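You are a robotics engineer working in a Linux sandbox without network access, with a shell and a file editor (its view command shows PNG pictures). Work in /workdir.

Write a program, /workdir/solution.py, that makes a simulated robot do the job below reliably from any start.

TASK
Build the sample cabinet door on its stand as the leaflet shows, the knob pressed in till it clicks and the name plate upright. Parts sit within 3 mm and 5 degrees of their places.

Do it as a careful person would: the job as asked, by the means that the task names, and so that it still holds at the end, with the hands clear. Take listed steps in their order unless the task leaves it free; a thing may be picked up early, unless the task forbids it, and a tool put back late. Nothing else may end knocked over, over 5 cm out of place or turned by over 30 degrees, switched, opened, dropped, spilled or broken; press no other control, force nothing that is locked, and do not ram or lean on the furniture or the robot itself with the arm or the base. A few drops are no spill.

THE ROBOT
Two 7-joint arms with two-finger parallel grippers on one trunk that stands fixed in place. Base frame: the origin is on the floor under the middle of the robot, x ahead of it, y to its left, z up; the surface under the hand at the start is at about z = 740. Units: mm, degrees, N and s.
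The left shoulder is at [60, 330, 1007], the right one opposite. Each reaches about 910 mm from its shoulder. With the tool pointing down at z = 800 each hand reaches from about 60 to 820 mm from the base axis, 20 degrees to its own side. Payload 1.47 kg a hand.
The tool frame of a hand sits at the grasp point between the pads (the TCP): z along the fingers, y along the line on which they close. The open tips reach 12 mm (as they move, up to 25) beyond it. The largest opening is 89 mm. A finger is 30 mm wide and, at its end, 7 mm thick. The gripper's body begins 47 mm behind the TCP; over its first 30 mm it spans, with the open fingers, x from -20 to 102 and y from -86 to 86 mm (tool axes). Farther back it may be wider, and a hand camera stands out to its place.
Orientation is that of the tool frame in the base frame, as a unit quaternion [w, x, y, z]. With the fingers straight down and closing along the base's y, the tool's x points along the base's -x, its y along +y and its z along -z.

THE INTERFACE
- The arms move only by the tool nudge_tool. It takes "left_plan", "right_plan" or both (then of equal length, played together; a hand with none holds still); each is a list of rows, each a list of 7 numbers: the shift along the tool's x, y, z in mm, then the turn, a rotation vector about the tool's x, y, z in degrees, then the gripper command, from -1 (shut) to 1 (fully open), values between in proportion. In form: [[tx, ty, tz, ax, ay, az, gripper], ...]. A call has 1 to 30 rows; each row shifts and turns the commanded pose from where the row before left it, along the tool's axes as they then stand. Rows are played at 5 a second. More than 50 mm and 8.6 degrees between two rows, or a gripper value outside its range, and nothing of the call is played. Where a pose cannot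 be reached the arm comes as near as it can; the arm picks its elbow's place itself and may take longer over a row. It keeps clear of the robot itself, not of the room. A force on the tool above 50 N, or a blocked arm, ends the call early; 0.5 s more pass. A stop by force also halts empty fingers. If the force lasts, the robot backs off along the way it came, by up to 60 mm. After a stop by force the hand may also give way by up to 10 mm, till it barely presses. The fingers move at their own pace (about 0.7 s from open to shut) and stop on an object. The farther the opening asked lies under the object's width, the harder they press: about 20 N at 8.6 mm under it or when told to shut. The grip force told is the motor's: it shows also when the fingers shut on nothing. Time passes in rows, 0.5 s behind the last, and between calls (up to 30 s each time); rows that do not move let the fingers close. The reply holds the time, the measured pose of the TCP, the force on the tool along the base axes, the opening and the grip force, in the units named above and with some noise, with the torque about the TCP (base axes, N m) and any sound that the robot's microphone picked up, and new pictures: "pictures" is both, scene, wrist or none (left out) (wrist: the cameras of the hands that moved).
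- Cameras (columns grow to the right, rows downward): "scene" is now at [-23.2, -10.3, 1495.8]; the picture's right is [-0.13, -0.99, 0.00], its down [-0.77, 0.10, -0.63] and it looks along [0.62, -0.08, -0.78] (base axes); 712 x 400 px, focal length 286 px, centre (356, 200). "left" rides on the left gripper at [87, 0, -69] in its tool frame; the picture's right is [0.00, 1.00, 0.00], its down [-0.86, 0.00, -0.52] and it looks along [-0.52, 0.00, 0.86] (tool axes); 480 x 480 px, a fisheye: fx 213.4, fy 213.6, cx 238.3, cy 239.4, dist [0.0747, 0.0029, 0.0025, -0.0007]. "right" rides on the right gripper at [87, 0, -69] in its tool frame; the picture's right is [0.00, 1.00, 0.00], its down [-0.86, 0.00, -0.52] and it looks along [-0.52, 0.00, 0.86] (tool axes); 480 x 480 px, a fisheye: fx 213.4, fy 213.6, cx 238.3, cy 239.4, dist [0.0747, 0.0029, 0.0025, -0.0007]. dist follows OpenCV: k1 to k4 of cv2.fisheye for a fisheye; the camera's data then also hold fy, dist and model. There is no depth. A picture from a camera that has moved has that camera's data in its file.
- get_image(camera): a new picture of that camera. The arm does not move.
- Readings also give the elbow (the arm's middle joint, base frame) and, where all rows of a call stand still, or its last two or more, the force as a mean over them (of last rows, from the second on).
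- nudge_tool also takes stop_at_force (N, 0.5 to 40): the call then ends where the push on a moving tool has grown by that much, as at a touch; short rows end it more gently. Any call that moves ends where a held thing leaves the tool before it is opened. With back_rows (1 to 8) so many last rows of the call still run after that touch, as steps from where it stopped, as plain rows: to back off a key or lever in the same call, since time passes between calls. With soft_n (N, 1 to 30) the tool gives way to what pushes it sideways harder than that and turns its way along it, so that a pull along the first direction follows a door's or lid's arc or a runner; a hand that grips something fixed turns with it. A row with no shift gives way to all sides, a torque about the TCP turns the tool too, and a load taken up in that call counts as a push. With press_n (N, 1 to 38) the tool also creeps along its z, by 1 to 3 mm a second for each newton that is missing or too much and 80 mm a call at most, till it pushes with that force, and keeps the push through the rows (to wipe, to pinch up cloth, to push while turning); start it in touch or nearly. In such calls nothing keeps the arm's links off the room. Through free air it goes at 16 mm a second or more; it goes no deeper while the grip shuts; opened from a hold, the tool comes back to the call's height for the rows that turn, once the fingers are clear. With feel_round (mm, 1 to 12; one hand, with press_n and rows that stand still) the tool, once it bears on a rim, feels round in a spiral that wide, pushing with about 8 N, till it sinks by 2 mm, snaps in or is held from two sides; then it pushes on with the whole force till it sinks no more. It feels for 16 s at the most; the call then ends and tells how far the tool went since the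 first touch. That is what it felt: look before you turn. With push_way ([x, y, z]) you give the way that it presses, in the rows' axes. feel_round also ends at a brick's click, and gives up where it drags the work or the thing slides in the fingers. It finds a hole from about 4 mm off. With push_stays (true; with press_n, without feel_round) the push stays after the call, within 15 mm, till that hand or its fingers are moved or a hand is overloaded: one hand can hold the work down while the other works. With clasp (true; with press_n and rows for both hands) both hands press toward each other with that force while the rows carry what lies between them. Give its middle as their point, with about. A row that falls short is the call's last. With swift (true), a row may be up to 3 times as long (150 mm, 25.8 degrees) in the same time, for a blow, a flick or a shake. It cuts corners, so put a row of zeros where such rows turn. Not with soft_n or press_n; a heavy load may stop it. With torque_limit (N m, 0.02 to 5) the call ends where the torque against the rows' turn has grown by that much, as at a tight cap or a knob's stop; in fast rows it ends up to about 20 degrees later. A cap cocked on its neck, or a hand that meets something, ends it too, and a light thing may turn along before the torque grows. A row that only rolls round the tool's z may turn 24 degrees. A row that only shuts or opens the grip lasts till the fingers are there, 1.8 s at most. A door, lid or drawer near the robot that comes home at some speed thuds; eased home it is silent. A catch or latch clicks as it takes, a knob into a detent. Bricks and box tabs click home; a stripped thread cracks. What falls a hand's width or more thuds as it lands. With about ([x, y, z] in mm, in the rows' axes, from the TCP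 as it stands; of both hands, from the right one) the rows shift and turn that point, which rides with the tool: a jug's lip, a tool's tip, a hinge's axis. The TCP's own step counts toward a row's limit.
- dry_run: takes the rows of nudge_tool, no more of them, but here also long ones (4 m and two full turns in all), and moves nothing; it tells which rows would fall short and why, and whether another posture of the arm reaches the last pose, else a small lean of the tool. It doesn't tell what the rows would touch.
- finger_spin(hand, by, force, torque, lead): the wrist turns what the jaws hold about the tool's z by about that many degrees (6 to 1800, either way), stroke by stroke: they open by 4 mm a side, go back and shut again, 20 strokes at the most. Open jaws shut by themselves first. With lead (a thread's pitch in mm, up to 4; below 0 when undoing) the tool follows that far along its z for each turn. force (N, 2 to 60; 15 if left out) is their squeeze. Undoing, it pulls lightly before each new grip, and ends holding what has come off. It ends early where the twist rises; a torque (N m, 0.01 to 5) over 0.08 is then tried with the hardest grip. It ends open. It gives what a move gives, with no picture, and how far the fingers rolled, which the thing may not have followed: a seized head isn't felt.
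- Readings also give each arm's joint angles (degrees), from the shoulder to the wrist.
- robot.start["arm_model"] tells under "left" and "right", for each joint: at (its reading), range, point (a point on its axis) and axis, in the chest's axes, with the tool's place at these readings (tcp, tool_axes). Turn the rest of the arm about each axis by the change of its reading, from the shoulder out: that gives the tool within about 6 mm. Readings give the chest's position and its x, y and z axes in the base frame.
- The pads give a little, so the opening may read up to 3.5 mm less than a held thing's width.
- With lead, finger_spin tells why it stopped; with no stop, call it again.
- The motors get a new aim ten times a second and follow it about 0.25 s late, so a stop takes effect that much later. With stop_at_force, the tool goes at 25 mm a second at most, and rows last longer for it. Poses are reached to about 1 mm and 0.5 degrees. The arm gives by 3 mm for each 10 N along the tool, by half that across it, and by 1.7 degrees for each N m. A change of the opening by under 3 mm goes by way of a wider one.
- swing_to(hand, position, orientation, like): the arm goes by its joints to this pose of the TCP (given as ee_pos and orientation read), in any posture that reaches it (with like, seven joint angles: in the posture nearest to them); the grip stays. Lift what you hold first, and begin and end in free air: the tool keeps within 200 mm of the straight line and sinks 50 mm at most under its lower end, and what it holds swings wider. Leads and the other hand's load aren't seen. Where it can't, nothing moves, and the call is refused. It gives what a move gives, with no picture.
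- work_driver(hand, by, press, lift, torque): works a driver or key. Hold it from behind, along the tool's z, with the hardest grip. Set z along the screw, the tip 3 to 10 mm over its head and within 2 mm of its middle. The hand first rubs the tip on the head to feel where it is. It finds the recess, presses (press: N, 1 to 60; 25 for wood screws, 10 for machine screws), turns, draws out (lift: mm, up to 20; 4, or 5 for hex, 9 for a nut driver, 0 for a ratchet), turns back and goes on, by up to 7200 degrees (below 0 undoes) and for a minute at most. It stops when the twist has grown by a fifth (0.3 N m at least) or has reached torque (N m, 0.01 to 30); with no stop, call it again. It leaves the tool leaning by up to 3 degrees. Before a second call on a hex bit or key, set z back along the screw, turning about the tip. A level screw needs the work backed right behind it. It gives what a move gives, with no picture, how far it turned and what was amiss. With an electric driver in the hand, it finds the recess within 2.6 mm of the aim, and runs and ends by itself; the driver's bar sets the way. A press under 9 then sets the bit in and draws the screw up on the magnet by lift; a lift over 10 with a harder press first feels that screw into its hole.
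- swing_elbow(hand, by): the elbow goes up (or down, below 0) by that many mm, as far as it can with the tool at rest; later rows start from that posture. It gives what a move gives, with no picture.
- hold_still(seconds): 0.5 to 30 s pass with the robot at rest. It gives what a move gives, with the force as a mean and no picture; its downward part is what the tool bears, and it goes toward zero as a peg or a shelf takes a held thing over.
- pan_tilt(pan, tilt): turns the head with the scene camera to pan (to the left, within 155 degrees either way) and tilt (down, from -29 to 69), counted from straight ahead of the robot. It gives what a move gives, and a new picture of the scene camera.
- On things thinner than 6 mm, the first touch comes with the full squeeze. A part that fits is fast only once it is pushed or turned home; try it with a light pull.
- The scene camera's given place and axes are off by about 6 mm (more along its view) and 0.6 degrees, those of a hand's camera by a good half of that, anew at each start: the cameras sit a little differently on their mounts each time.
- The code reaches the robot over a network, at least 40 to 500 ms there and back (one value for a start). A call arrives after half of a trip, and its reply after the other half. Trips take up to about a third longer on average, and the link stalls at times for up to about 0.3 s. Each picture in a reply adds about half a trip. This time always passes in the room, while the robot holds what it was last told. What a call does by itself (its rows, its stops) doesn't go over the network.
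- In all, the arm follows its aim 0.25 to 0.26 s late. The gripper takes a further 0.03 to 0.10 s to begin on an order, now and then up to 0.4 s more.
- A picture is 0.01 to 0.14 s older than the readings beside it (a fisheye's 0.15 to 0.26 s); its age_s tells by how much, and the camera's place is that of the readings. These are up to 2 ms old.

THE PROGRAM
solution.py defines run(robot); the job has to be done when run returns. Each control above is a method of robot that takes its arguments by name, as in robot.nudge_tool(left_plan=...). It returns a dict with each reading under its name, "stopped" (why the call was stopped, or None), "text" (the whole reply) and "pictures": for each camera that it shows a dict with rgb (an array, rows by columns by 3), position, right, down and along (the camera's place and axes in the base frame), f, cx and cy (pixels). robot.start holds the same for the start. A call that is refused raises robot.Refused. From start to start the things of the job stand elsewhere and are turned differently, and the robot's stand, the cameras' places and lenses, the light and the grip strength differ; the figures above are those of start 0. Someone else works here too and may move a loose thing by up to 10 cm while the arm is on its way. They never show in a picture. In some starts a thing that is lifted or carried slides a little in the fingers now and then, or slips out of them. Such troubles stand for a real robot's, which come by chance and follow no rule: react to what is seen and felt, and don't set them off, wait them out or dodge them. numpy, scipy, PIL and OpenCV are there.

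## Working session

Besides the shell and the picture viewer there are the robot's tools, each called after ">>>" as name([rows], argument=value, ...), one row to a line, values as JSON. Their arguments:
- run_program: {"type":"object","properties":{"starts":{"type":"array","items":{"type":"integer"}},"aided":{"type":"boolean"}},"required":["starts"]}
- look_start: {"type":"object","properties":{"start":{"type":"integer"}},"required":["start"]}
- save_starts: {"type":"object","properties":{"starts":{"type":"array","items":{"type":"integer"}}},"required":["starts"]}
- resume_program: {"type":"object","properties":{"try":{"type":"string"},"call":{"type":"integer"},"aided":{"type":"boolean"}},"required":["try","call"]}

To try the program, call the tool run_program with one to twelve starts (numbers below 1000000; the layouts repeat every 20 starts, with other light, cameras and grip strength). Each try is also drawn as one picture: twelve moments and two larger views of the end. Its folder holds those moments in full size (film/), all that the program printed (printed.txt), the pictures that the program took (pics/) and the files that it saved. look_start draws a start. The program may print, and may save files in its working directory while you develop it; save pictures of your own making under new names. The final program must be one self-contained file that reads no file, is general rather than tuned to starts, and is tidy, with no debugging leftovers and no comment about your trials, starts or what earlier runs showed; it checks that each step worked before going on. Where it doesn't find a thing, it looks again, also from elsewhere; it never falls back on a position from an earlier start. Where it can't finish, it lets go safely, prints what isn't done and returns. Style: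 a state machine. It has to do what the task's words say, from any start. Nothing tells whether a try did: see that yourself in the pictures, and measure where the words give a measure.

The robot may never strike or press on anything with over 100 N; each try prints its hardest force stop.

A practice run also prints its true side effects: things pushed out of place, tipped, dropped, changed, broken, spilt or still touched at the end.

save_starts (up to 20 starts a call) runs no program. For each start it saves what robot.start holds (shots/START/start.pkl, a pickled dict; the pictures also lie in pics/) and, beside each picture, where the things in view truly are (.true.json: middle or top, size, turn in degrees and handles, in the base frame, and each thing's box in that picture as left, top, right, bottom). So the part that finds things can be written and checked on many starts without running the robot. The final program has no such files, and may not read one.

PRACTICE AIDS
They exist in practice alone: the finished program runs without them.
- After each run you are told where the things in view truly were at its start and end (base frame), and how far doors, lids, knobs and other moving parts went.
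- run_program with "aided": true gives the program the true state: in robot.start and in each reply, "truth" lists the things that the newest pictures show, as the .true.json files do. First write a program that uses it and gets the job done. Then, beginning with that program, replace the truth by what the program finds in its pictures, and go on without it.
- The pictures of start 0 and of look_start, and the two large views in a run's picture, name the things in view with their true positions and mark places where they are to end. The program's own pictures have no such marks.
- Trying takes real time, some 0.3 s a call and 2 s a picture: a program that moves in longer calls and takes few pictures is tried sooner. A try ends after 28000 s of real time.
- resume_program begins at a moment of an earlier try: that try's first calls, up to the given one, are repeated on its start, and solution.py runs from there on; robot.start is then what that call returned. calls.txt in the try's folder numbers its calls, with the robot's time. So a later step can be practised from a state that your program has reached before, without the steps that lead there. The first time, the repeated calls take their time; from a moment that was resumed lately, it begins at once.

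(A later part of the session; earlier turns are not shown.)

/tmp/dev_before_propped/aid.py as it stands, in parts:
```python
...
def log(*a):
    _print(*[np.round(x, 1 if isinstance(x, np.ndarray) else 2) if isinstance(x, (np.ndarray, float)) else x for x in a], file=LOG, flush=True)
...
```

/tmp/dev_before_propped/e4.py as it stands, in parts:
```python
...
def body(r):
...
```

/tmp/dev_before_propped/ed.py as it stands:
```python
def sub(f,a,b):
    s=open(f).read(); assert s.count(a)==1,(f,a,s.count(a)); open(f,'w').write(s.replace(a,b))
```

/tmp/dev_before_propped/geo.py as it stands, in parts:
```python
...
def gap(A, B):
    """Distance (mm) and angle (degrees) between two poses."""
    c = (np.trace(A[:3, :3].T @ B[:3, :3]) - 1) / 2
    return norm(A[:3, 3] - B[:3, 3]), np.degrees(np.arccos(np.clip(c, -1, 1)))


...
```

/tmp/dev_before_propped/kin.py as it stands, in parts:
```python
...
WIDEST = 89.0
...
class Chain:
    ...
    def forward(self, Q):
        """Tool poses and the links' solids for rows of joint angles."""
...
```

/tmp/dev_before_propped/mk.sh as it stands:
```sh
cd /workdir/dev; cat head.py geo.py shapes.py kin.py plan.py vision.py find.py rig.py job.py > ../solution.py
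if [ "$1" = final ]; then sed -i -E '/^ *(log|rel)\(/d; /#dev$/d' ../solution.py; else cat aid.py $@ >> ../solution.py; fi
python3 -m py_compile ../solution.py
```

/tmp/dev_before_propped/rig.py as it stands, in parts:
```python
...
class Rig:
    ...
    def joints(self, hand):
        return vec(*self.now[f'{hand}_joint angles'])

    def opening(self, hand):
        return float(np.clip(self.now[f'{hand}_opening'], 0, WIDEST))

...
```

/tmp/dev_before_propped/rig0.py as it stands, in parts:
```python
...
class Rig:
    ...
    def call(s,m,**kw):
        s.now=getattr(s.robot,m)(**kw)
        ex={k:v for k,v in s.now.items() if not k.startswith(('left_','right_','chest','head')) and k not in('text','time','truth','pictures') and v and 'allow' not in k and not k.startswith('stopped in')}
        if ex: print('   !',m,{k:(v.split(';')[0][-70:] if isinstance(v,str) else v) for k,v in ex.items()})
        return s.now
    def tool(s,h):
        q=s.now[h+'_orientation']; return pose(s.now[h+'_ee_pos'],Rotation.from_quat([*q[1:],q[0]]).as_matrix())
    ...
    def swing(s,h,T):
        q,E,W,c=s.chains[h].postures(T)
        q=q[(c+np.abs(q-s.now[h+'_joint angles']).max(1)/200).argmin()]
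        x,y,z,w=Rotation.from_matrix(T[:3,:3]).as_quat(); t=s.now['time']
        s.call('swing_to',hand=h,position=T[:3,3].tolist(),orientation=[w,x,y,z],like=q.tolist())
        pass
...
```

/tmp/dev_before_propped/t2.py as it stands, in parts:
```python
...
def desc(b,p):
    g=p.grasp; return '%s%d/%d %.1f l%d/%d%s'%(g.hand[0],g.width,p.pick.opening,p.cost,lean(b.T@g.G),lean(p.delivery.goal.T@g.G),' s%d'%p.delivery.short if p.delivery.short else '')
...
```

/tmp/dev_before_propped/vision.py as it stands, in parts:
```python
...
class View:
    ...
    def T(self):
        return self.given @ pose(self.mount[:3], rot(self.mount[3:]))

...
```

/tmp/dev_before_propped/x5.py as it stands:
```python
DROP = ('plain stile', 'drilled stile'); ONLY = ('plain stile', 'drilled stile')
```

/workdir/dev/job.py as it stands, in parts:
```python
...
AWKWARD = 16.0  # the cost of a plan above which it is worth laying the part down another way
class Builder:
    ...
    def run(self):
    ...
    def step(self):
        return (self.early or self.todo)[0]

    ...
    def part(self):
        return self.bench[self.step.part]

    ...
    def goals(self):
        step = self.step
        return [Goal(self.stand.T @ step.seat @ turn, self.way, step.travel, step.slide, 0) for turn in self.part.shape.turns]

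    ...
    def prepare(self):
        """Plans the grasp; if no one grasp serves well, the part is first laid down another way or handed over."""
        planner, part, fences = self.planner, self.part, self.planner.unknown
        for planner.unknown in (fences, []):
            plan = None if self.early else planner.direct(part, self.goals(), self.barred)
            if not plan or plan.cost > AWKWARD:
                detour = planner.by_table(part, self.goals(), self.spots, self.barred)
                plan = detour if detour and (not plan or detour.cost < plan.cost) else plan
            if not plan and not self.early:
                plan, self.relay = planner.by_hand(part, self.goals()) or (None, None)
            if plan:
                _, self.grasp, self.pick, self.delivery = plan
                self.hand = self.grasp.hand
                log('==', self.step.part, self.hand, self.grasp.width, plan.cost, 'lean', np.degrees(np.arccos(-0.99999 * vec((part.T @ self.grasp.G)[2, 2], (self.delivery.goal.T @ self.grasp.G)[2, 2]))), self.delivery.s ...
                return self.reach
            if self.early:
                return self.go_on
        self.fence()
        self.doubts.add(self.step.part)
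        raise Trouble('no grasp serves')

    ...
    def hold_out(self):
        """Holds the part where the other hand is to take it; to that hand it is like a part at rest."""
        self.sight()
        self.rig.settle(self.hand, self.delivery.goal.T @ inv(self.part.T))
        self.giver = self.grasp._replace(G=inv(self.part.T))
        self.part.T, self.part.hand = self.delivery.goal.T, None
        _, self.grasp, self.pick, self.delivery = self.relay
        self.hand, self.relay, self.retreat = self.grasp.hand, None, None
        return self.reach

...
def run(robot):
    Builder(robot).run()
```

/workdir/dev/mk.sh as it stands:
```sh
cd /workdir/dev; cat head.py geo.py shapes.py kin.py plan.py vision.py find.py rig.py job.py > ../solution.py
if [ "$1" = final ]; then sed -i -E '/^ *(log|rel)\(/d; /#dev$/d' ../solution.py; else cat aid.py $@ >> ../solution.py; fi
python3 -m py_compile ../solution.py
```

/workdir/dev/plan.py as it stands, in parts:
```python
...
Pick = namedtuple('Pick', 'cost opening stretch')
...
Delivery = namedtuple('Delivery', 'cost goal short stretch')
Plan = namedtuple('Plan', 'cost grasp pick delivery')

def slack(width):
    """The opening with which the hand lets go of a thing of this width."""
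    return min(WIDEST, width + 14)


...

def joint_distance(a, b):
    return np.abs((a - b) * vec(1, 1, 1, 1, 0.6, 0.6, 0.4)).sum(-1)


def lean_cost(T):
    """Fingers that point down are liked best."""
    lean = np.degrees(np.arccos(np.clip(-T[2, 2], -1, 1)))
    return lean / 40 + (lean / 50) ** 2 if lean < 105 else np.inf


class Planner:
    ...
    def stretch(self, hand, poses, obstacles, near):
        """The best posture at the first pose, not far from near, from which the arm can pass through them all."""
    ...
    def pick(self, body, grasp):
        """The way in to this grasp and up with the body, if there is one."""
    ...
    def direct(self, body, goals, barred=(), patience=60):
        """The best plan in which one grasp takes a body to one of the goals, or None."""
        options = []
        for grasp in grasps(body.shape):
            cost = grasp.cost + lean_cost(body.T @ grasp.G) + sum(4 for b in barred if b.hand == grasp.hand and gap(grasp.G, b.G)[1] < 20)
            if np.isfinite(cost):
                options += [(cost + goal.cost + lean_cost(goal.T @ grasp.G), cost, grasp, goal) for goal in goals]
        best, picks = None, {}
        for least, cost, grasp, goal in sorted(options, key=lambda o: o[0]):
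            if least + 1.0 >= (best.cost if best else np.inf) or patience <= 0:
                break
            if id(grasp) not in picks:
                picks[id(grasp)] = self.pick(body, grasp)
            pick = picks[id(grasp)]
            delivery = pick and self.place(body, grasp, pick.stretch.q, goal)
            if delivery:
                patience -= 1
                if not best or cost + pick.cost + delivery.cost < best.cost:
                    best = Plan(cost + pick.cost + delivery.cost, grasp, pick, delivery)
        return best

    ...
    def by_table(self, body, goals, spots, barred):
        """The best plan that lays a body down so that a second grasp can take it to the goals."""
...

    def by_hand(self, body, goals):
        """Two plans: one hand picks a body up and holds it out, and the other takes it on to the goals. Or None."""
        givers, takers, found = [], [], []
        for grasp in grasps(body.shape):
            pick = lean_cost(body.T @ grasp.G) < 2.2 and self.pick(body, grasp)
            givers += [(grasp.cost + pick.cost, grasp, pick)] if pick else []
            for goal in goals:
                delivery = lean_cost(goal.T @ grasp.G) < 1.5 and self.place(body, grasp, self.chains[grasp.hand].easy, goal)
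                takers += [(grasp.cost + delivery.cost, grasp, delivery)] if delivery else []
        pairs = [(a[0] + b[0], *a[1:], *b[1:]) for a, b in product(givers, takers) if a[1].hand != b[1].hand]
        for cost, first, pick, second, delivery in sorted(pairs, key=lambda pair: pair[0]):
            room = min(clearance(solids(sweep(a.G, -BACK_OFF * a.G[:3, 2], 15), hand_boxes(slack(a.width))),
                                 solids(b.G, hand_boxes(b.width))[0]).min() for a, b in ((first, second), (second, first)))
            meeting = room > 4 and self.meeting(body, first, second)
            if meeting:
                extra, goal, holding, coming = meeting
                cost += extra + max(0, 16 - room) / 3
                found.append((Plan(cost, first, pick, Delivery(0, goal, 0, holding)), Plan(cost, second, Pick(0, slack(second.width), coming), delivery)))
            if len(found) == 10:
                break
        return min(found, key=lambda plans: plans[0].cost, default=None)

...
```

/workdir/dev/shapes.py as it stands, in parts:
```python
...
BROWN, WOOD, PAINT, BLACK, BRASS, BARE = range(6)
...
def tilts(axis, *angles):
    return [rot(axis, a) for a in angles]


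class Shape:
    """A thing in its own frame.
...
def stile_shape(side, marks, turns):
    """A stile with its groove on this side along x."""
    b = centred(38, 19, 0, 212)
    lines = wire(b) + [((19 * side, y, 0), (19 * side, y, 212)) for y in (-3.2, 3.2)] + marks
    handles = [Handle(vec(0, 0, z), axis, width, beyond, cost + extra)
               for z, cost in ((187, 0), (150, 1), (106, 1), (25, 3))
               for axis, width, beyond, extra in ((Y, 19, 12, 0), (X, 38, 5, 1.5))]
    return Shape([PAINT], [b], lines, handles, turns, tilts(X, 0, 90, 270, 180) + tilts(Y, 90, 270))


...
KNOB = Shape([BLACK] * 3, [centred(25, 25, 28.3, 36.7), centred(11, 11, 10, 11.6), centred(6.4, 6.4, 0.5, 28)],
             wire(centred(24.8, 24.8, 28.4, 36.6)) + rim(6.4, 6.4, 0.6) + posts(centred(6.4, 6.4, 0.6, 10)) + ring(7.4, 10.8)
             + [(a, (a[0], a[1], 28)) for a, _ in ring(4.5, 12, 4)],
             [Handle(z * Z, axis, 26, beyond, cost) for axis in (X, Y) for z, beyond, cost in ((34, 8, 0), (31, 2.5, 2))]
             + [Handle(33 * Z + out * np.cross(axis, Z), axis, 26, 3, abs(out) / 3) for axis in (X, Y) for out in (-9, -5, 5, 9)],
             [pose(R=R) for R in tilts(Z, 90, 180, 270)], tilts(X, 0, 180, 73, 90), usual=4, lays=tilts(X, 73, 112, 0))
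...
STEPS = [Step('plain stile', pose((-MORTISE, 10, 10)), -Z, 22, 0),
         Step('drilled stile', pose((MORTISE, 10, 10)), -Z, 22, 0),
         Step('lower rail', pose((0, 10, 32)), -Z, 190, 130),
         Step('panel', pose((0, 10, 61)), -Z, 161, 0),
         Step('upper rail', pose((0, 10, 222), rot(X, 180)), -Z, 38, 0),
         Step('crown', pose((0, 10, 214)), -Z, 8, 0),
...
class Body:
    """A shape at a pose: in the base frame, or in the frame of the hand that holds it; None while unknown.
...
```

```bash
cd /workdir/dev; cat t24.py t2.py e11.py x5.py st.sh lg.sh ed.py dv.py; ls ../runs 2>/dev/null | tail -5; ls ..
```

```text
# plans for parts that have fallen into awkward rests
from t2 import *
cases={'rail':('lower rail',rot(X,90)),'urail':('upper rail',rot(X,90)),'crown':('crown',rot(X,180)),'plate':('name plate',rot(X,90)),'stile':('drilled stile',rot(X,90)),'stile2':('drilled stile',rot(Y,90)),'flip':('upper rail',np.eye(3))}
s=int(sys.argv[1])
for c in sys.argv[2:]:
  for yaw in (20,110,200):
    B,P=world(s); S=B['stand'].T; name,R=cases[c]; k=[st.part for st in STEPS].index(name); st=STEPS[k]; b=B[name]
    for d in STEPS[:k]: B[d.part].T=S@d.seat
    for d in STEPS[k+1:]:
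        if d.part not in PACKED: B[d.part].T=None
    b.T=flat_pose(330,-100,0,yaw)@b.shape.resting(R); t=time.time()
    goals=[Goal(S@st.seat@u,S[:3,:3]@st.way,st.travel,st.slide,0) for u in b.shape.turns]
    p=P.direct(b,goals); o='direct '+(desc(b,p) if p else 'NONE')
    if not p or p.cost>AWKWARD:
        q=P.by_table(b,goals,[vec(330,-100),vec(330,100)],[]); o+=' | table '+(desc(b,q)+' up%s'%q.delivery.goal.T[2,:3].round(1) if q else 'NONE')+' %.0fs'%(time.time()-t)
        h=P.by_hand(b,goals); o+=' | hand '+(desc(b,h[0])+' -> '+desc(Body(b.shape,h[0].delivery.goal.T),h[1])+' at %s'%h[0].delivery.goal.T[:3,3].round() if h else 'NONE')
    print(s,c,yaw,o,'%.0fs'%(time.time()-t),flush=True)
from dv import *
from lay import things
def world(s):
    d=pickle.load(open(f'/workdir/shots/{s}/start.pkl','rb'))
    chest=pose(d['chest position'],np.array(d['chest axes']).T); chains={h:Chain(d['arm_model'][h],chest) for h in HANDS}
    tb=true_bodies(things(s)); B=Bench()
    if 'stand' not in tb: return None
    for k,b in tb.items(): B[k].T=b.T
    S=B['stand'].T
    if B['leaflet'].T is None: B['leaflet'].T=flat_pose(max(760,S[0,3]+200),S[1,3]-50,740,-90)@pose((0,-80,0),rot(X,-27))
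    P=Planner(chains,B); P.unknown=[]
    return B,P
def lean(T): return round(np.degrees(np.arccos(-T[2,2]*.99999)))
def desc(b,p):
    g=p.grasp; return '%s%d/%d %.1f l%d/%d%s'%(g.hand[0],g.width,p.pick.opening,p.cost,lean(b.T@g.G),lean(p.delivery.goal.T@g.G),' s%d'%p.delivery.short if p.delivery.short else '')
if __name__=='__main__':
  only=os.environ.get('ONLY','knob,name').split(',')
  for s in map(int,sys.argv[1:]):
    w=world(s)
    if not w: print(s,'no stand'); continue
    B,P=w; S=B['stand'].T; out=[]; spots=[vec(330,150),vec(300,-250)]
    G=lambda st:[Goal(S@st.seat@u,S[:3,:3]@st.way,st.travel,st.slide,0) for u in B[st.part].shape.turns]
    b=B['knob']
    if b.T is not None and 'knob' in only:
        keep={st.part:B[st.part].T for st in STEPS[:6]}
        for st in STEPS[:6]: B[st.part].T=S@st.seat
        p=P.direct(b,G(STEPS[6]),patience=20)
        for k,T in keep.items(): B[k].T=T
        if not p or p.cost>=AWKWARD:
            q=P.by_table(b,G(STEPS[6]),spots,[])
            out.append('EARLY(%s) %s'%(p and round(p.cost,1),desc(b,q) if q else 'NONE'))
            if q: b.T=q.delivery.goal.T
    spots+=[B[k].middle[:2] for k in ('crown','lower rail','upper rail') if B[k].T is not None]
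    for st in STEPS:
        b=B[st.part]; t=time.time()
        if b.T is None or not any(o in st.part for o in only): b.T=S@st.seat; continue
        goals=G(st); o=st.part[:5]
        for n in range(3):
            p=P.direct(b,goals)
            if p and p.cost<=AWKWARD: break
            q=P.by_table(b,goals,spots,[])
            if not q or (p and p.cost<q.cost): break
            o+=' via[%s up%.1f]'%(desc(b,q),q.delivery.goal.T[2,2]); b.T=q.delivery.goal.T
        out.append(o+' '+(desc(b,p) if p else 'NONE')+('(%.0fs)'%(time.time()-t) if time.time()-t>8 else ''))
        b.T=S@st.seat
    print(s,' | '.join(out),flush=True)

def experiment(b):
    """practice only: lets each listed part fall once in the middle of its carry"""
    drop = set(DROP); rig = b.rig; swing = rig.swing
    if ONLY: b.todo = [s for s in STEPS if s.part in ONLY]; b.early = [s for s in b.early if s.part in ONLY]
    count = {}
    def swung(hand, T, q):
        swing(hand, T, q)
        name = b.todo and b.step.part
        if hand in rig.loads and name in drop:
            count[name] = count.get(name, 0) + 1
            last = gap(T, b.delivery.stretch.T)[0] < 1
            if count[name] >= 2 or last:
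                drop.discard(name); log('DROP', name, rig.tool(hand)[:3, 3], last)
                for g in (0.9, -1.0): rig.robot.nudge_tool(**{hand + '_plan': [[0, 0, 0, 0, 0, 0, g]]})
                rig.call('hold_still', seconds=1)
    rig.swing = swung
    b.run()
DROP = ('plain stile', 'drilled stile'); ONLY = ('plain stile', 'drilled stile')
for d in /workdir/runs/$1_*; do echo -n "$(basename $d): "; awk '/^==/{if(p)printf "%s:%d%s ",p,n,s; p=$2; n=0; s=""} /aligned/{n++} /SLID/{s=s"s"} /PRINT/&&!/built/{s=s"!"} END{printf "%s:%d%s\n",p,n,s}' $d/log.txt; done
# lg.sh RUNDIR 'from regex' 'to regex' [max]
awk -v a="$2" -v b="$3" '$0~a{on=1} on&&b!=""&&$0~b{exit} on' /workdir/runs/$1/log.txt | sed 's/^ *#\([0-9]*\) .*/#\1/; s/  */ /g; s/\[ /[/g' | tr '\n' '|' | cut -c1-${4:-3000}; echo
def sub(f,a,b):
    s=open(f).read(); assert s.count(a)==1,(f,a,s.count(a)); open(f,'w').write(s.replace(a,b))
import sys,glob,pickle,os,time
sys.path.insert(0,'/workdir/dev')
for _f in [f for f in ('head','geo','shapes','kin','plan','vision','find','rig','job') if os.path.exists('/workdir/dev/%s.py'%f)]:
    exec(compile(open('/workdir/dev/%s.py'%_f).read(),_f+'.py','exec'))
exec(open('/workdir/dev/truth.py').read())
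def log(*a): print(*[np.round(x, 1 if isinstance(x, np.ndarray) else 2) if isinstance(x, (np.ndarray, float)) else x for x in a])
from view import save,grid,ticks,gam
np.set_printoptions(precision=2,suppress=True,linewidth=160)
def qR(q): return Rotation.from_quat([*q[1:],q[0]]).as_matrix()
def rect(v,o,u,w_,W,H,s,g=0.6):
    U,Vv=np.meshgrid((np.arange(int(W*s))+.5)/s-W/2,(np.arange(int(H*s))+.5)/s-H/2)
    P=np.array(o,float)+U[...,None]*np.array(u,float)+Vv[...,None]*np.array(w_,float)
    m=v.project(P).astype(np.float32)
    return ticks(gam(np.clip(cv2.remap(v.image,m,None,cv2.INTER_CUBIC),0,255),g),W,H,s,5 if W<=100 else 10)
def overlay(v,bodies,s=2,crop=None,g=0.7,others=()):
    im=gam(np.clip(cv2.resize(v.image,None,fx=s,fy=s,interpolation=cv2.INTER_CUBIC),0,255),g); allp=[]
    for b in bodies:
        P=apply(b.placed(v.tools),b.shape.points); ok=v.visible(P,list(bodies)+list(others))
        uv=(v.project(P[ok])+0.5)*s-0.5; allp.append(uv)
        for p in uv: cv2.circle(im,(int(round(p[0]*16)),int(round(p[1]*16))),12,(255,0,0),-1,cv2.LINE_AA,4)
    if crop:
        c=np.vstack(allp).mean(0).astype(int) if len(np.vstack(allp)) else np.array(im.shape[1::-1])//2
        x0=int(np.clip(c[0]-crop//2,0,im.shape[1]-crop)); y0=int(np.clip(c[1]-crop//2,0,im.shape[0]-crop)); im=im[y0:y0+crop,x0:x0+crop]
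    return im
def load(run):
    S=pickle.load(open(glob.glob("/workdir/runs/%s/shots.pkl"%("%03d_*"%int(run) if str(run).isdigit() else "%03d_start%s"%(int(run.split(".")[0]),run.split(".")[1])))[0],'rb'))
    mounts={k:np.zeros(6) for k in ('left','right','scene')}; V=[]
    for d in S:
        v=View(d['name'],d['data'],mounts[d['name']],d['tools'],d['blocks']); v.tag=d['tag']; v.truth=d['truth']; v.time=d['time']; v.raw=d
        v.bench=lambda d=d:bench_(d['bodies'])
        V.append(v)
    return V,mounts
def settled(V,mounts):
    for v in V: mounts[v.name][:]=v.raw['mount']
def bench_(d):
    B=Bench()
    for k,(T,hand,base,seat) in d.items():
        if k in B: B[k].T,B[k].hand,B[k].base,B[k].seat=T,hand,base and B[base],seat
    return B
def truth_of(V):
    T={}
    for v in V:
        for t in v.truth: T[t['name'],t['tilt']>90 and 'rail' in t['name']]=t
    return true_bodies(T.values())
def err(b,t):
    if b.T is None: return 'NONE'
    return '%.1f/%.0f'%(norm(b.middle-t.middle),min(gap(b.T@u,t.T)[1] for u in b.shape.turns))
030_start59
031_start11
031_start2
031_start3
031_start5
__pycache__
dev
pics
runs
shots
solution.py
start0
tab.py
v.png
v2.png
```

```bash
cd /workdir/dev; python3 - <<'E'
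from ed import sub
sub('job.py','''            plan = None if self.early else planner.direct(part, self.goals(), self.barred)
            if not plan or plan.cost > AWKWARD:
                detour = planner.by_table(part, self.goals(), self.spots, self.barred)
                plan = detour if detour and (not plan or detour.cost < plan.cost) else plan
            if not plan and not self.early:
                plan, self.relay = planner.by_hand(part, self.goals()) or (None, None)
            if plan:
                _, self.grasp, self.pick, self.delivery = plan
''','''            plans = [] if self.early else [planner.direct(part, self.goals(), self.barred)]
            if not any(plan and plan.cost < AWKWARD for plan in plans):
                plans.append(planner.by_table(part, self.goals(), self.spots, self.barred))
                if not self.early and part.shape is not KNOB:
                    plans.append(planner.by_hand(part, self.goals(), self.barred))
            plan = min(filter(None, plans), key=lambda plan: plan.cost, default=None)
            if plan:
                _, self.grasp, self.pick, self.delivery, self.relay = plan
''')
sub('job.py','''        _, self.grasp, self.pick, self.delivery = self.relay
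        self.hand, self.relay, self.retreat = self.grasp.hand, None, None''','''        _, self.grasp, self.pick, self.delivery, self.relay = self.relay
        self.hand, self.retreat = self.grasp.hand, None''')
sub('plan.py','''Plan = namedtuple('Plan', 'cost grasp pick delivery')''','''# All that one hand does with a part; relay is the other hand's plan if it takes the part over.
Plan = namedtuple('Plan', 'cost grasp pick delivery relay', defaults=[None])''')
sub('plan.py','''            cost = grasp.cost + lean_cost(body.T @ grasp.G) + sum(4 for b in barred if b.hand == grasp.hand and gap(grasp.G, b.G)[1] < 20)
''','''            cost = grasp_cost(grasp, barred) + lean_cost(body.T @ grasp.G)
''')
sub('plan.py','''def joint_distance(a, b):''','''def grasp_cost(grasp, barred):
    """A grasp is the less welcome, the more of its like have failed."""
    return grasp.cost + sum(4 for b in barred if b.hand == grasp.hand and gap(grasp.G, b.G)[1] < 20)


def joint_distance(a, b):''')
sub('plan.py','''    def by_hand(self, body, goals):
        """Two plans: one hand picks a body up and holds it out, and the other takes it on to the goals. Or None."""''','''    def by_hand(self, body, goals, barred):
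        """The best plan in which one hand picks a body up and holds it out, and the other takes it on to the goals."""''')
sub('plan.py','''            givers += [(grasp.cost + pick.cost, grasp, pick)] if pick else []''','''            givers += [(grasp_cost(grasp, barred) + pick.cost, grasp, pick)] if pick else []''')
sub('plan.py','''                takers += [(grasp.cost + delivery.cost, grasp, delivery)] if delivery else []''','''                takers += [(grasp_cost(grasp, barred) + delivery.cost, grasp, delivery)] if delivery else []''')
sub('plan.py','''                found.append((Plan(cost, first, pick, Delivery(0, goal, 0, holding)), Plan(cost, second, Pick(0, slack(second.width), coming), delivery)))
''','''                relay = Plan(cost, second, Pick(0, slack(second.width), coming), delivery)
                found.append(Plan(cost, first, pick, Delivery(0, goal, 0, holding), relay))
''')
sub('plan.py','''        return min(found, key=lambda plans: plans[0].cost, default=None)''','''        return min(found, key=lambda plan: plan.cost, default=None)''')
sub('shapes.py','''    return Shape([PAINT], [b], lines, handles, turns, tilts(X, 0, 90, 270, 180) + tilts(Y, 90, 270))''','''    lying = tilts(X, 90, 270) + tilts(Y, 90, 270)
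    return Shape([PAINT], [b], lines, handles, turns, tilts(X, 0, 180) + lying, lays=lying)''')
sub('t24.py',"h=P.by_hand(b,goals); o+=' | hand '+(desc(b,h[0])+' -> '+desc(Body(b.shape,h[0].delivery.goal.T),h[1])+' at %s'%h[0].delivery.goal.T[:3,3].round() if h else 'NONE')","h=P.by_hand(b,goals,[]); o+=' | hand '+(desc(b,h)+' -> '+desc(Body(b.shape,h.delivery.goal.T),h.relay)+' at %s'%h.delivery.goal.T[:3,3].round() if h else 'NONE')")
E
export OMP_NUM_THREADS=1
(timeout 560 python3 t24.py 2 rail urail stile stile2 > /tmp/a.txt 2>&1 &) ; timeout 560 python3 t24.py 2 crown plate flip > /tmp/b.txt 2>&1; sleep 60; cat /tmp/a.txt /tmp/b.txt
```

```text
2 rail 20 direct r38/54 20.5 l0/90 s55 | table r38/54 28.0 l0/0 up[0. 1. 0.] 20s | hand r38/54 16.4 l0/49 -> l19/33 16.4 l49/30 s123 at [ 437.   -4. 1112.] 54s
2 rail 110 direct r38/54 20.7 l0/90 s55 | table r38/54 27.9 l0/0 up[0. 1. 0.] 22s | hand r38/54 16.2 l0/46 -> l19/33 16.2 l46/30 s123 at [ 412.  -12. 1107.] 58s
2 rail 200 direct r38/54 20.7 l0/90 s55 | table r38/54 28.0 l0/0 up[0. 1. 0.] 19s | hand r38/54 16.1 l0/46 -> l19/33 16.1 l46/30 s123 at [ 412.  -12. 1107.] 46s
2 urail 20 direct NONE | table NONE 20s | hand r38/54 9.9 l0/46 -> l19/33 9.9 l46/30 at [ 428.   12. 1133.] 57s
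2 urail 110 direct NONE | table NONE 27s | hand r38/54 9.9 l0/46 -> l19/33 9.9 l46/30 at [ 428.   12. 1133.] 68s
2 urail 200 direct NONE | table NONE 28s | hand r38/54 10.1 l0/46 -> l19/33 10.1 l46/30 at [ 428.   12. 1133.] 71s
2 stile 20 direct NONE | table NONE 13s | hand l38/54 12.2 l0/45 -> r19/33 12.2 l45/0 at [ 420.   75. 1045.] 34s
2 stile 110 direct NONE | table NONE 13s | hand l38/54 9.5 l0/45 -> r19/33 9.5 l45/0 at [ 420.   75. 1045.] 41s
2 stile 200 direct NONE | table NONE 18s | hand l38/54 9.4 l0/45 -> r19/33 9.4 l45/0 at [ 420.   75. 1045.] 50s
2 stile2 20 direct NONE | table NONE 21s | hand l19/35 7.2 l0/45 -> r19/33 7.2 l45/0 at [ 420.   75. 1045.] 48s
2 crown 20 direct NONE | table NONE 2s | hand l45/61 21.3 l0/90 -> r45/59 21.3 l90/0 at [ 414.   10. 1120.] 44s
2 crown 110 direct NONE | table NONE 1s | hand l45/61 21.1 l0/90 -> r45/59 21.1 l90/0 at [ 420.   11. 1120.] 47s
2 crown 200 direct NONE | table NONE 2s | hand l45/61 21.3 l0/90 -> r45/59 21.3 l90/0 at [ 414.   10. 1120.] 43s
2 plate 20 direct NONE | table NONE 3s | hand r70/86 19.4 l0/55 -> l70/84 19.4 l55/20 at [ 420.  -14. 1100.] 23s
2 plate 110 direct NONE | table NONE 3s | hand r70/86 19.5 l0/55 -> l70/84 19.5 l55/20 at [ 420.  -14. 1100.] 25s
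2 plate 200 direct NONE | table NONE 3s | hand r70/86 19.4 l0/55 -> l70/84 19.4 l55/20 at [ 420.  -14. 1100.] 32s
2 flip 20 direct NONE | table NONE 16s | hand r19/45 10.9 l0/75 -> l19/33 10.9 l75/30 at [ 420.   18. 1115.] 84s
2 flip 110 direct NONE | table NONE 20s | hand r19/45 11.3 l0/77 -> l19/33 11.3 l77/30 at [ 418.   18. 1116.] 96s
2 flip 200 direct NONE | table NONE 18s | hand r19/45 10.9 l0/75 -> l19/33 10.9 l75/30 at [ 420.   18. 1115.] 97s
```

```bash
cd /workdir/dev; cat > e11.py <<'E'

def experiment(b):
    """practice only: lets each listed part fall once somewhere on its carry"""
    rig = b.rig; swing = rig.swing
    seed = int(abs(rig.now['right_ee_pos'][0] * 10 + rig.now['pictures']['scene']['rgb'].sum())); rnd = np.random.default_rng(seed + SEED)
    drop = set(DROP) if not PICK else set(rnd.choice(DROP, PICK, replace=False))
    if ONLY: b.todo = [s for s in STEPS if s.part in ONLY]; b.early = [s for s in b.early if s.part in ONLY]
    def swung(hand, T, q):
        name = b.todo and b.step.part
        if hand in rig.loads and name in drop and (rnd.random() < 0.4 or gap(T, b.delivery.stretch.T)[0] < 1):
            q = rig.joints(hand) + rnd.uniform(0.1, 0.9) * (q - rig.joints(hand)); swing(hand, rig.chains[hand].forward(q)[0][0], q)
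            drop.discard(name); log('DROP', name, rig.tool(hand)[:3, 3])
            for g in (min(1, 2 * (rig.opening(hand) + 8) / WIDEST - 1), -1.0): rig.robot.nudge_tool(**{hand + '_plan': [[0, 0, 0, 0, 0, 0, g]]})
            rig.call('hold_still', seconds=1)
        swing(hand, T, q)
    rig.swing = swung
    b.run()
E
echo "DROP = ONLY = ('plain stile', 'drilled stile'); PICK = 0; SEED = 0" > x5.py; sh mk.sh e11.py x5.py
```

```text
(no output)
```

>>> run_program(starts=[2,3,5,11], aided=true)

```text
start 2: the program ran to its end; ended at 1160 s after 478 calls; force stops 0; side effects: none; picture: runs/032_start2/film.png
truly, at the start (base frame, mm): sample stand middle [498.0, -82.0, 756.0], turned -91.0 degrees; plain stile middle [578.0, 124.0, 854.0], turned -96.0 degrees; drilled stile middle [532.0, 195.0, 854.0], turned -96.0 degrees; door rail middle [362.0, -290.0, 759.0], turned -84.0 degrees; door rail middle [351.0, -45.0, 759.0], turned -75.0 degrees; door panel middle [524.0, -297.0, 814.0], turned -84.0 degrees; crown moulding middle [276.0, -142.0, 751.0], turned -92.0 degrees; name plate middle [450.0, -305.0, 773.0], turned -84.0 degrees; square knob middle [397.0, 183.0, 758.0], turned 136.0 degrees; stile holder middle [523.0, 163.0, 755.0], turned -96.0 degrees; slate strip middle [476.0, 287.0, 746.0], turned -87.0 degrees; amber strip middle [526.0, 287.0, 746.0], turned -94.0 degrees; pearl strip middle [576.0, 287.0, 746.0], turned -88.0 degrees; square stone tile middle [641.0, 287.0, 746.0], turned -96.0 degrees; black strip middle [491.0, 427.0, 746.0], turned -88.0 degrees; copper strip middle [551.0, 427.0, 746.0], turned -89.0 degrees
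truly, at the end (base frame, mm): sample stand middle [498.0, -82.0, 756.0], turned -91.0 degrees; plain stile middle [503.0, -17.0, 878.0], turned -89.0 degrees; drilled stile middle [532.0, 195.0, 854.0], turned -96.0 degrees; door rail middle [362.0, -290.0, 759.0], turned -84.0 degrees; door rail middle [351.0, -45.0, 759.0], turned -75.0 degrees; door panel middle [524.0, -297.0, 814.0], turned -84.0 degrees; crown moulding middle [276.0, -142.0, 751.0], turned -92.0 degrees; name plate middle [450.0, -305.0, 773.0], turned -84.0 degrees; square knob middle [397.0, 183.0, 758.0], turned 136.0 degrees; wick cup middle [516.0, -436.0, 769.0], turned -90.0 degrees; black strip middle [491.0, 427.0, 746.0], turned -88.0 degrees; wick cup middle [516.0, -518.0, 769.0], turned -90.0 degrees
plain stile: the left hand lost its load
plain stile: the part is not where it was
plain stile: the part is not to be seen
plain stile: the fingers met something
plain stile: the part is not where it was
plain stile: no grasp serves
plain stile: the part is not where it was
plain stile: no grasp serves
plain stile: no grasp serves
Not done: plain stile, drilled stile

start 3: the program ran to its end; ended at 1598 s after 788 calls; force stops 0; side effects: none; picture: runs/032_start3/film.png
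truly, at the start (base frame, mm): sample stand middle [479.0, -129.0, 756.0], turned -99.0 degrees; plain stile middle [603.0, 66.0, 854.0], turned -91.0 degrees; drilled stile middle [552.0, 133.0, 854.0], turned -91.0 degrees; door rail middle [289.0, 45.0, 759.0], turned 103.0 degrees; door rail middle [365.0, -83.0, 759.0], turned -88.0 degrees; door panel middle [488.0, -356.0, 814.0], turned -96.0 degrees; crown moulding middle [274.0, -172.0, 751.0], turned 106.0 degrees; name plate middle [413.0, -349.0, 773.0], turned -96.0 degrees; square knob middle [392.0, 49.0, 758.0], turned -84.0 degrees; stile holder middle [546.0, 100.0, 755.0], turned -91.0 degrees; panel holder middle [453.0, -353.0, 754.0], turned -96.0 degrees; slate strip middle [476.0, 237.0, 746.0], turned -87.0 degrees; amber strip middle [526.0, 237.0, 746.0], turned -94.0 degrees; pearl strip middle [576.0, 237.0, 746.0], turned -88.0 degrees; square stone tile middle [641.0, 237.0, 746.0], turned -96.0 degrees; black strip middle [491.0, 377.0, 746.0], turned -88.0 degrees
truly, at the end (base frame, mm): sample stand middle [479.0, -129.0, 756.0], turned -99.0 degrees; plain stile middle [498.0, -55.0, 856.0], turned -99.0 degrees; drilled stile middle [571.0, -40.0, 835.0], turned -96.0 degrees; door rail middle [289.0, 45.0, 759.0], turned 103.0 degrees; door rail middle [365.0, -83.0, 759.0], turned -88.0 degrees; door panel middle [488.0, -356.0, 814.0], turned -96.0 degrees; crown moulding middle [274.0, -172.0, 751.0], turned 106.0 degrees; name plate middle [413.0, -349.0, 773.0], turned -96.0 degrees; square knob middle [392.0, 49.0, 758.0], turned -84.0 degrees; panel holder middle [453.0, -353.0, 754.0], turned -96.0 degrees; wick cup middle [516.0, -486.0, 769.0], turned -90.0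 degrees; black strip middle [491.0, 377.0, 746.0], turned -88.0 degrees
plain stile: the left hand lost its load
plain stile: the part is not to be seen
plain stile: the part does not go in
drilled stile: the right hand lost its load
drilled stile: no grasp serves
drilled stile: no grasp serves
drilled stile: the part is not where it was
drilled stile: the part has been moved
drilled stile: the part is not where it was
drilled stile: the part is not where it was
drilled stile: no grasp serves
drilled stile: the part is not to be seen
Not done: drilled stile

start 5: the program ran to its end; ended at 509 s after 265 calls; force stops 0; side effects: none; picture: runs/032_start5/film.png
truly, at the start (base frame, mm): sample stand middle [525.0, -122.0, 756.0], turned 100.0 degrees; plain stile middle [558.0, 87.0, 854.0], turned -90.0 degrees; drilled stile middle [505.0, 153.0, 854.0], turned -90.0 degrees; door rail middle [333.0, -301.0, 759.0], turned 77.0 degrees; door rail middle [367.0, -105.0, 759.0], turned -93.0 degrees; door panel middle [594.0, -350.0, 814.0], turned -78.0 degrees; crown moulding middle [261.0, -116.0, 751.0], turned -92.0 degrees; name plate middle [520.0, -366.0, 773.0], turned -78.0 degrees; square knob middle [361.0, -2.0, 758.0], turned -137.0 degrees; stile holder middle [500.0, 120.0, 755.0], turned -90.0 degrees; slate strip middle [476.0, 237.0, 746.0], turned -87.0 degrees; amber strip middle [526.0, 237.0, 746.0], turned -94.0 degrees; panel holder middle [559.0, -357.0, 754.0], turned -78.0 degrees; pearl strip middle [576.0, 237.0, 746.0], turned -88.0 degrees; wick cup middle [516.0, -486.0, 769.0], turned -90.0 degrees; black strip middle [491.0, 377.0, 746.0], turned -88.0 degrees
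truly, at the end (base frame, mm): sample stand middle [525.0, -122.0, 756.0], turned 100.0 degrees; plain stile middle [528.0, -198.0, 856.0], turned 100.0 degrees; drilled stile middle [502.0, -49.0, 856.0], turned 99.0 degrees; door rail middle [333.0, -301.0, 759.0], turned 77.0 degrees; door rail middle [367.0, -105.0, 759.0], turned -93.0 degrees; door panel middle [594.0, -350.0, 814.0], turned -78.0 degrees; crown moulding middle [261.0, -116.0, 751.0], turned -92.0 degrees; name plate middle [520.0, -366.0, 773.0], turned -78.0 degrees; square knob middle [361.0, -2.0, 758.0], turned -137.0 degrees; wick cup middle [516.0, -486.0, 769.0], turned -90.0 degrees; black strip middle [491.0, 377.0, 746.0], turned -88.0 degrees
plain stile: the right hand lost its load
drilled stile: the part met something before its joint
drilled stile: the part met something before its joint
drilled stile: the part met something before its joint
The door is built.

start 11: the program ran to its end; ended at 708 s after 365 calls; force stops 0; side effects: none; picture: runs/032_start11/film.png
truly, at the start (base frame, mm): sample stand middle [538.0, -181.0, 756.0], turned -91.0 degrees; plain stile middle [653.0, -2.0, 854.0], turned -89.0 degrees; drilled stile middle [599.0, 63.0, 854.0], turned -89.0 degrees; door rail middle [419.0, -10.0, 759.0], turned 3.0 degrees; door rail middle [418.0, -116.0, 759.0], turned -89.0 degrees; door panel middle [566.0, -411.0, 814.0], turned -90.0 degrees; crown moulding middle [328.0, -193.0, 751.0], turned -87.0 degrees; name plate middle [491.0, -410.0, 773.0], turned -90.0 degrees; square knob middle [467.0, 134.0, 750.0], turned 37.0 degrees; amber strip middle [471.0, 202.0, 746.0], turned -83.0 degrees; slate strip middle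 [526.0, 187.0, 746.0], turned -87.0 degrees; panel holder middle [531.0, -410.0, 754.0], turned -90.0 degrees; stile holder middle [595.0, 30.0, 755.0], turned -89.0 degrees; pearl strip middle [626.0, 187.0, 746.0], turned -88.0 degrees; black strip middle [541.0, 327.0, 746.0], turned -88.0 degrees
truly, at the end (base frame, mm): sample stand middle [538.0, -181.0, 756.0], turned -91.0 degrees; plain stile middle [299.0, -440.0, 749.0], turned -90.0 degrees; drilled stile middle [599.0, 63.0, 854.0], turned -89.0 degrees; door rail middle [419.0, -10.0, 759.0], turned 3.0 degrees; door rail middle [418.0, -116.0, 759.0], turned -89.0 degrees; door panel middle [566.0, -411.0, 814.0], turned -90.0 degrees; crown moulding middle [328.0, -193.0, 751.0], turned -87.0 degrees; name plate middle [491.0, -410.0, 773.0], turned -90.0 degrees; square knob middle [467.0, 134.0, 750.0], turned 37.0 degrees
plain stile: the right hand lost its load
plain stile: no free route to the part
plain stile: the stand is not where it was
plain stile: the stand is not where it was
plain stile: the stand is not where it was
plain stile: the stand is not where it was
plain stile: the stand is not where it was
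plain stile: the stand is not where it was
Not done: plain stile, drilled stile
```

```bash
cd /workdir/dev; sh lg.sh 032_start11 '== plain' '' 7000; echo; sh lg.sh 032_start5 '== drilled' '' 5000
```

```text
== plain stile right 19 6.37 lean [30. 30.] 0.0 22 fence 2 t 107.5|#13| seen 0.7 0.15 0.73 251.92|#14| seen 0.43 0.05 0.58 292.63| free [0.21, 0.07, 0.09]| grip 18.7 27.7|#15|#16| held [1.1 0.3 1. ] [0. -0.5 0.1] 0.7 63.87 63.87 |DROP plain stile [646. -21.1 1005.5]|PRINT plain stile: the right hand lost its load|#17|#18| sits 1.59 0.39 0.15 231.51|#19|#20|#21|#22|#23|#24| pool [229, 229, 229, 228, 228, 228] [161, 160, 160, 160, 156, 152, 138, 137, 136, 135, 135, 133, 133, 133, 133, 132, 131, 116, 115, 105, 55, 52, 44, 44, 19, 1, 1, -11, -21, 203]| leaning None (np.float64(0.8070669506080164), np.float64(234.48635779823104))|survey [3.2 -1.4 -0.6 -0.1 0.1 -0.2] [-0.7 -4.5 -5.3 -0.4 0.3 0. ] [-3.2 -0.5 -1.8 0.3 -0.1 0.8]|== plain stile left 38 12.99 lean [21.6 60.6] 0 0 fence 2 t 275.6|#25| seen 0.39 0.09 0.94 116.93|#26| seen 0.88 0.06 0.93 96.53| free [-0.1, 0.09, 0.24]| grip 38.0 28.2|#27|#28| held [0.3 0.4 -0.3] [-0.2 0.4 0.1] 0.94 82.78 82.78 |#29|#30| held [-1.5 0.3 -1.3] [-0.3 0.3 0.7] 0.75 175.71 175.71 |PRINT plain stile: no free route to the part|#31|#32| held [1. 0. 1.3] [-0. -0.1 -0.4] 0.95 71.62 71.62 |#33|#34| pool [134, 134, 134, 134, 132, 132] [36, 32, 31, 31, 27, 25, 22, 21, 18, 16, 15, 13, 11, 11, 10, 10, 9, 8, 1, -2, -7, -13, -26, -30, -32, -41, -42, -59, -68, 85]| leaning (np.float64(0.5972405888701864), np.float64(82.49205471182415)) (np.float64(0.7211614212810697), np.float64(134.09172273506942))|== plain stile right 38 13.7 lean [5.8 90. ] 0.0 22 fence 2 t 392.0|#35| seen 0.95 0.12 0.59 93.41|#36| seen 1.0 0.1 0.54 84.0| free [0.16, -0.25, 0.11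]| grip 37.9 28.1|#37|#38| held [-1.9 0.5 3.6] [0.2 -0.7 0. ] 0.83 81.33 101.15 SLID|#39|#40| held [-0.3 0.2 -0.8] [-0. -1.4 0.2] 0.68 60.57 60.57 | door unseen 0.0 0|PRINT plain stile: the stand is not where it was|#41|#42|#43|#44|survey [3.2 -1.4 -0.6 -0.1 0.1 -0.2] [-0.7 -4.5 -5.3 -0.4 0.3 0. ] [-3.2 -0.5 -1.8 0.3 -0.1 0.8]|#45|#46| held [-1.3 0.5 3.3] [-0.1 -2.9 0.1] 0.76 47.71 67.12 SLID| door unseen 0.0 0|PRINT plain stile: the stand is not where it was|#47|#48|#49|#50|survey [3.2 -1.4 -0.6 -0.1 0.1 -0.2] [-0.7 -4.5 -5.3 -0.4 0.3 0. ] [-3.2 -0.5 -1.8 0.3 -0.1 0.8]|#51|#52| held [-0.4 0. 5. ] [0. 0.3 0.3] 0.66 45.09 56.57 SLID| door unseen 0.0 0|PRINT plain stile: the stand is not where it was|#53|#54|#55|survey [3.2 -1.4 -0.6 -0.1 0.1 -0.2] [-0.7 -4.5 -5.3 -0.4 0.3 0. ] [-3.2 -0.5 -1.8 0.3 -0.1 0.8]|#56|#57| held [0.1 -0.3 -0.2] [-0. 0. 0.1] 0.63 53.55 53.55 | door unseen 0.0 0|PRINT plain stile: the stand is not where it was|#58|#59|#60|#61|survey [3.2 -1.4 -0.6 -0.1 0.1 -0.2] [-0.7 -4.5 -5.3 -0.4 0.3 0. ] [-3.2 -0.5 -1.8 0.3 -0.1 0.8]|#62|#63| held [-0. -0.1 1. ] [-0. -3.5 0.2] 0.75 49.5 64.91 SLID| door unseen 0.0 0|PRINT plain stile: the stand is not where it was|#64|#65|#66|#67|survey [3.2 -1.4 -0.6 -0.1 0.1 -0.2] [-0.7 -4.5 -5.3 -0.4 0.3 0. ] [-3.2 -0.5 -1.8 0.3 -0.1 0.8]|#68|#69| held [-0.5 -0.2 1.9] [-0. -6.5 0. ] 0.73 35.57 65.49 SLID| door unseen 0.0 0|PRINT plain stile: the stand is not where it was|#70|#71| held [-0.1 0.2 0.4] [0.1 -0.4 -0.2] 0.82 104.77 104.77 |PRINT Not done: plain stile, drilled stile|


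== drilled stile left 19 4.35 lean [15. 15.] 0.0 22 fence 2 t 384.2|#34| seen 2.11 0.33 0.82 179.43|#35| seen 0.17 0.18 0.76 245.27| free [-0.12, -0.23, 0.03]| grip 19.2 28.4|#36|#37| held [-0.4 0.2 0.2] [0.4 0.2 0.1] 0.69 125.11 125.11 |DROP drilled stile [504.9 -26.7 1001.8]|#38|#39| held [-2.2 0.3 2.1] [0.2 -8.9 0.3] 0.45 37.78 63.8 SLID| door [1.3 0. ] -0.3 0.79 332.45|PRINT drilled stile: the part met something before its joint|#40|#41| held [-2.4 -0.3 1.3] [0.1 -6.7 -0.1] 0.45 43.59 50.94 SLID| door [-0.4 -0.5] -0.15 0.76 309.14|PRINT drilled stile: the part met something before its joint|#42|#43| held [-2.3 -0.2 4.9] [0. -4.9 -0. ] 0.59 31.17 56.05 SLID| door [-0.3 0. ] 0.01 0.78 289.87|PRINT drilled stile: the part met something before its joint|#44|#45| held [-1.8 0. 20.6] [-0.2 0.4 -0. ] 0.79 55.41 66.56 SLID| door [-0.3 0. ] 0.09 0.81 267.76|#46|#47| held [-0.3 -0. -0. ] [-0. 0. -0.] 0.79 66.48 66.48 | door [0.3 -0.3] -0.13 0.8 260.07| aligned [0.1 0.2 25.3] [0.6, 0.6, -1.1]| entered [-0.5 0.4 11.5] [0.1, -0.4, -0.8]| on [-0.3 0.5 0.5] [0.0, -0.9, -0.9]| pressed [-4.5 -1.3 -0.4] [-1.2, 0.1, 10.2]|#48| sits 0.82 0.45 0.89 49.97|PRINT The door is built.|
```

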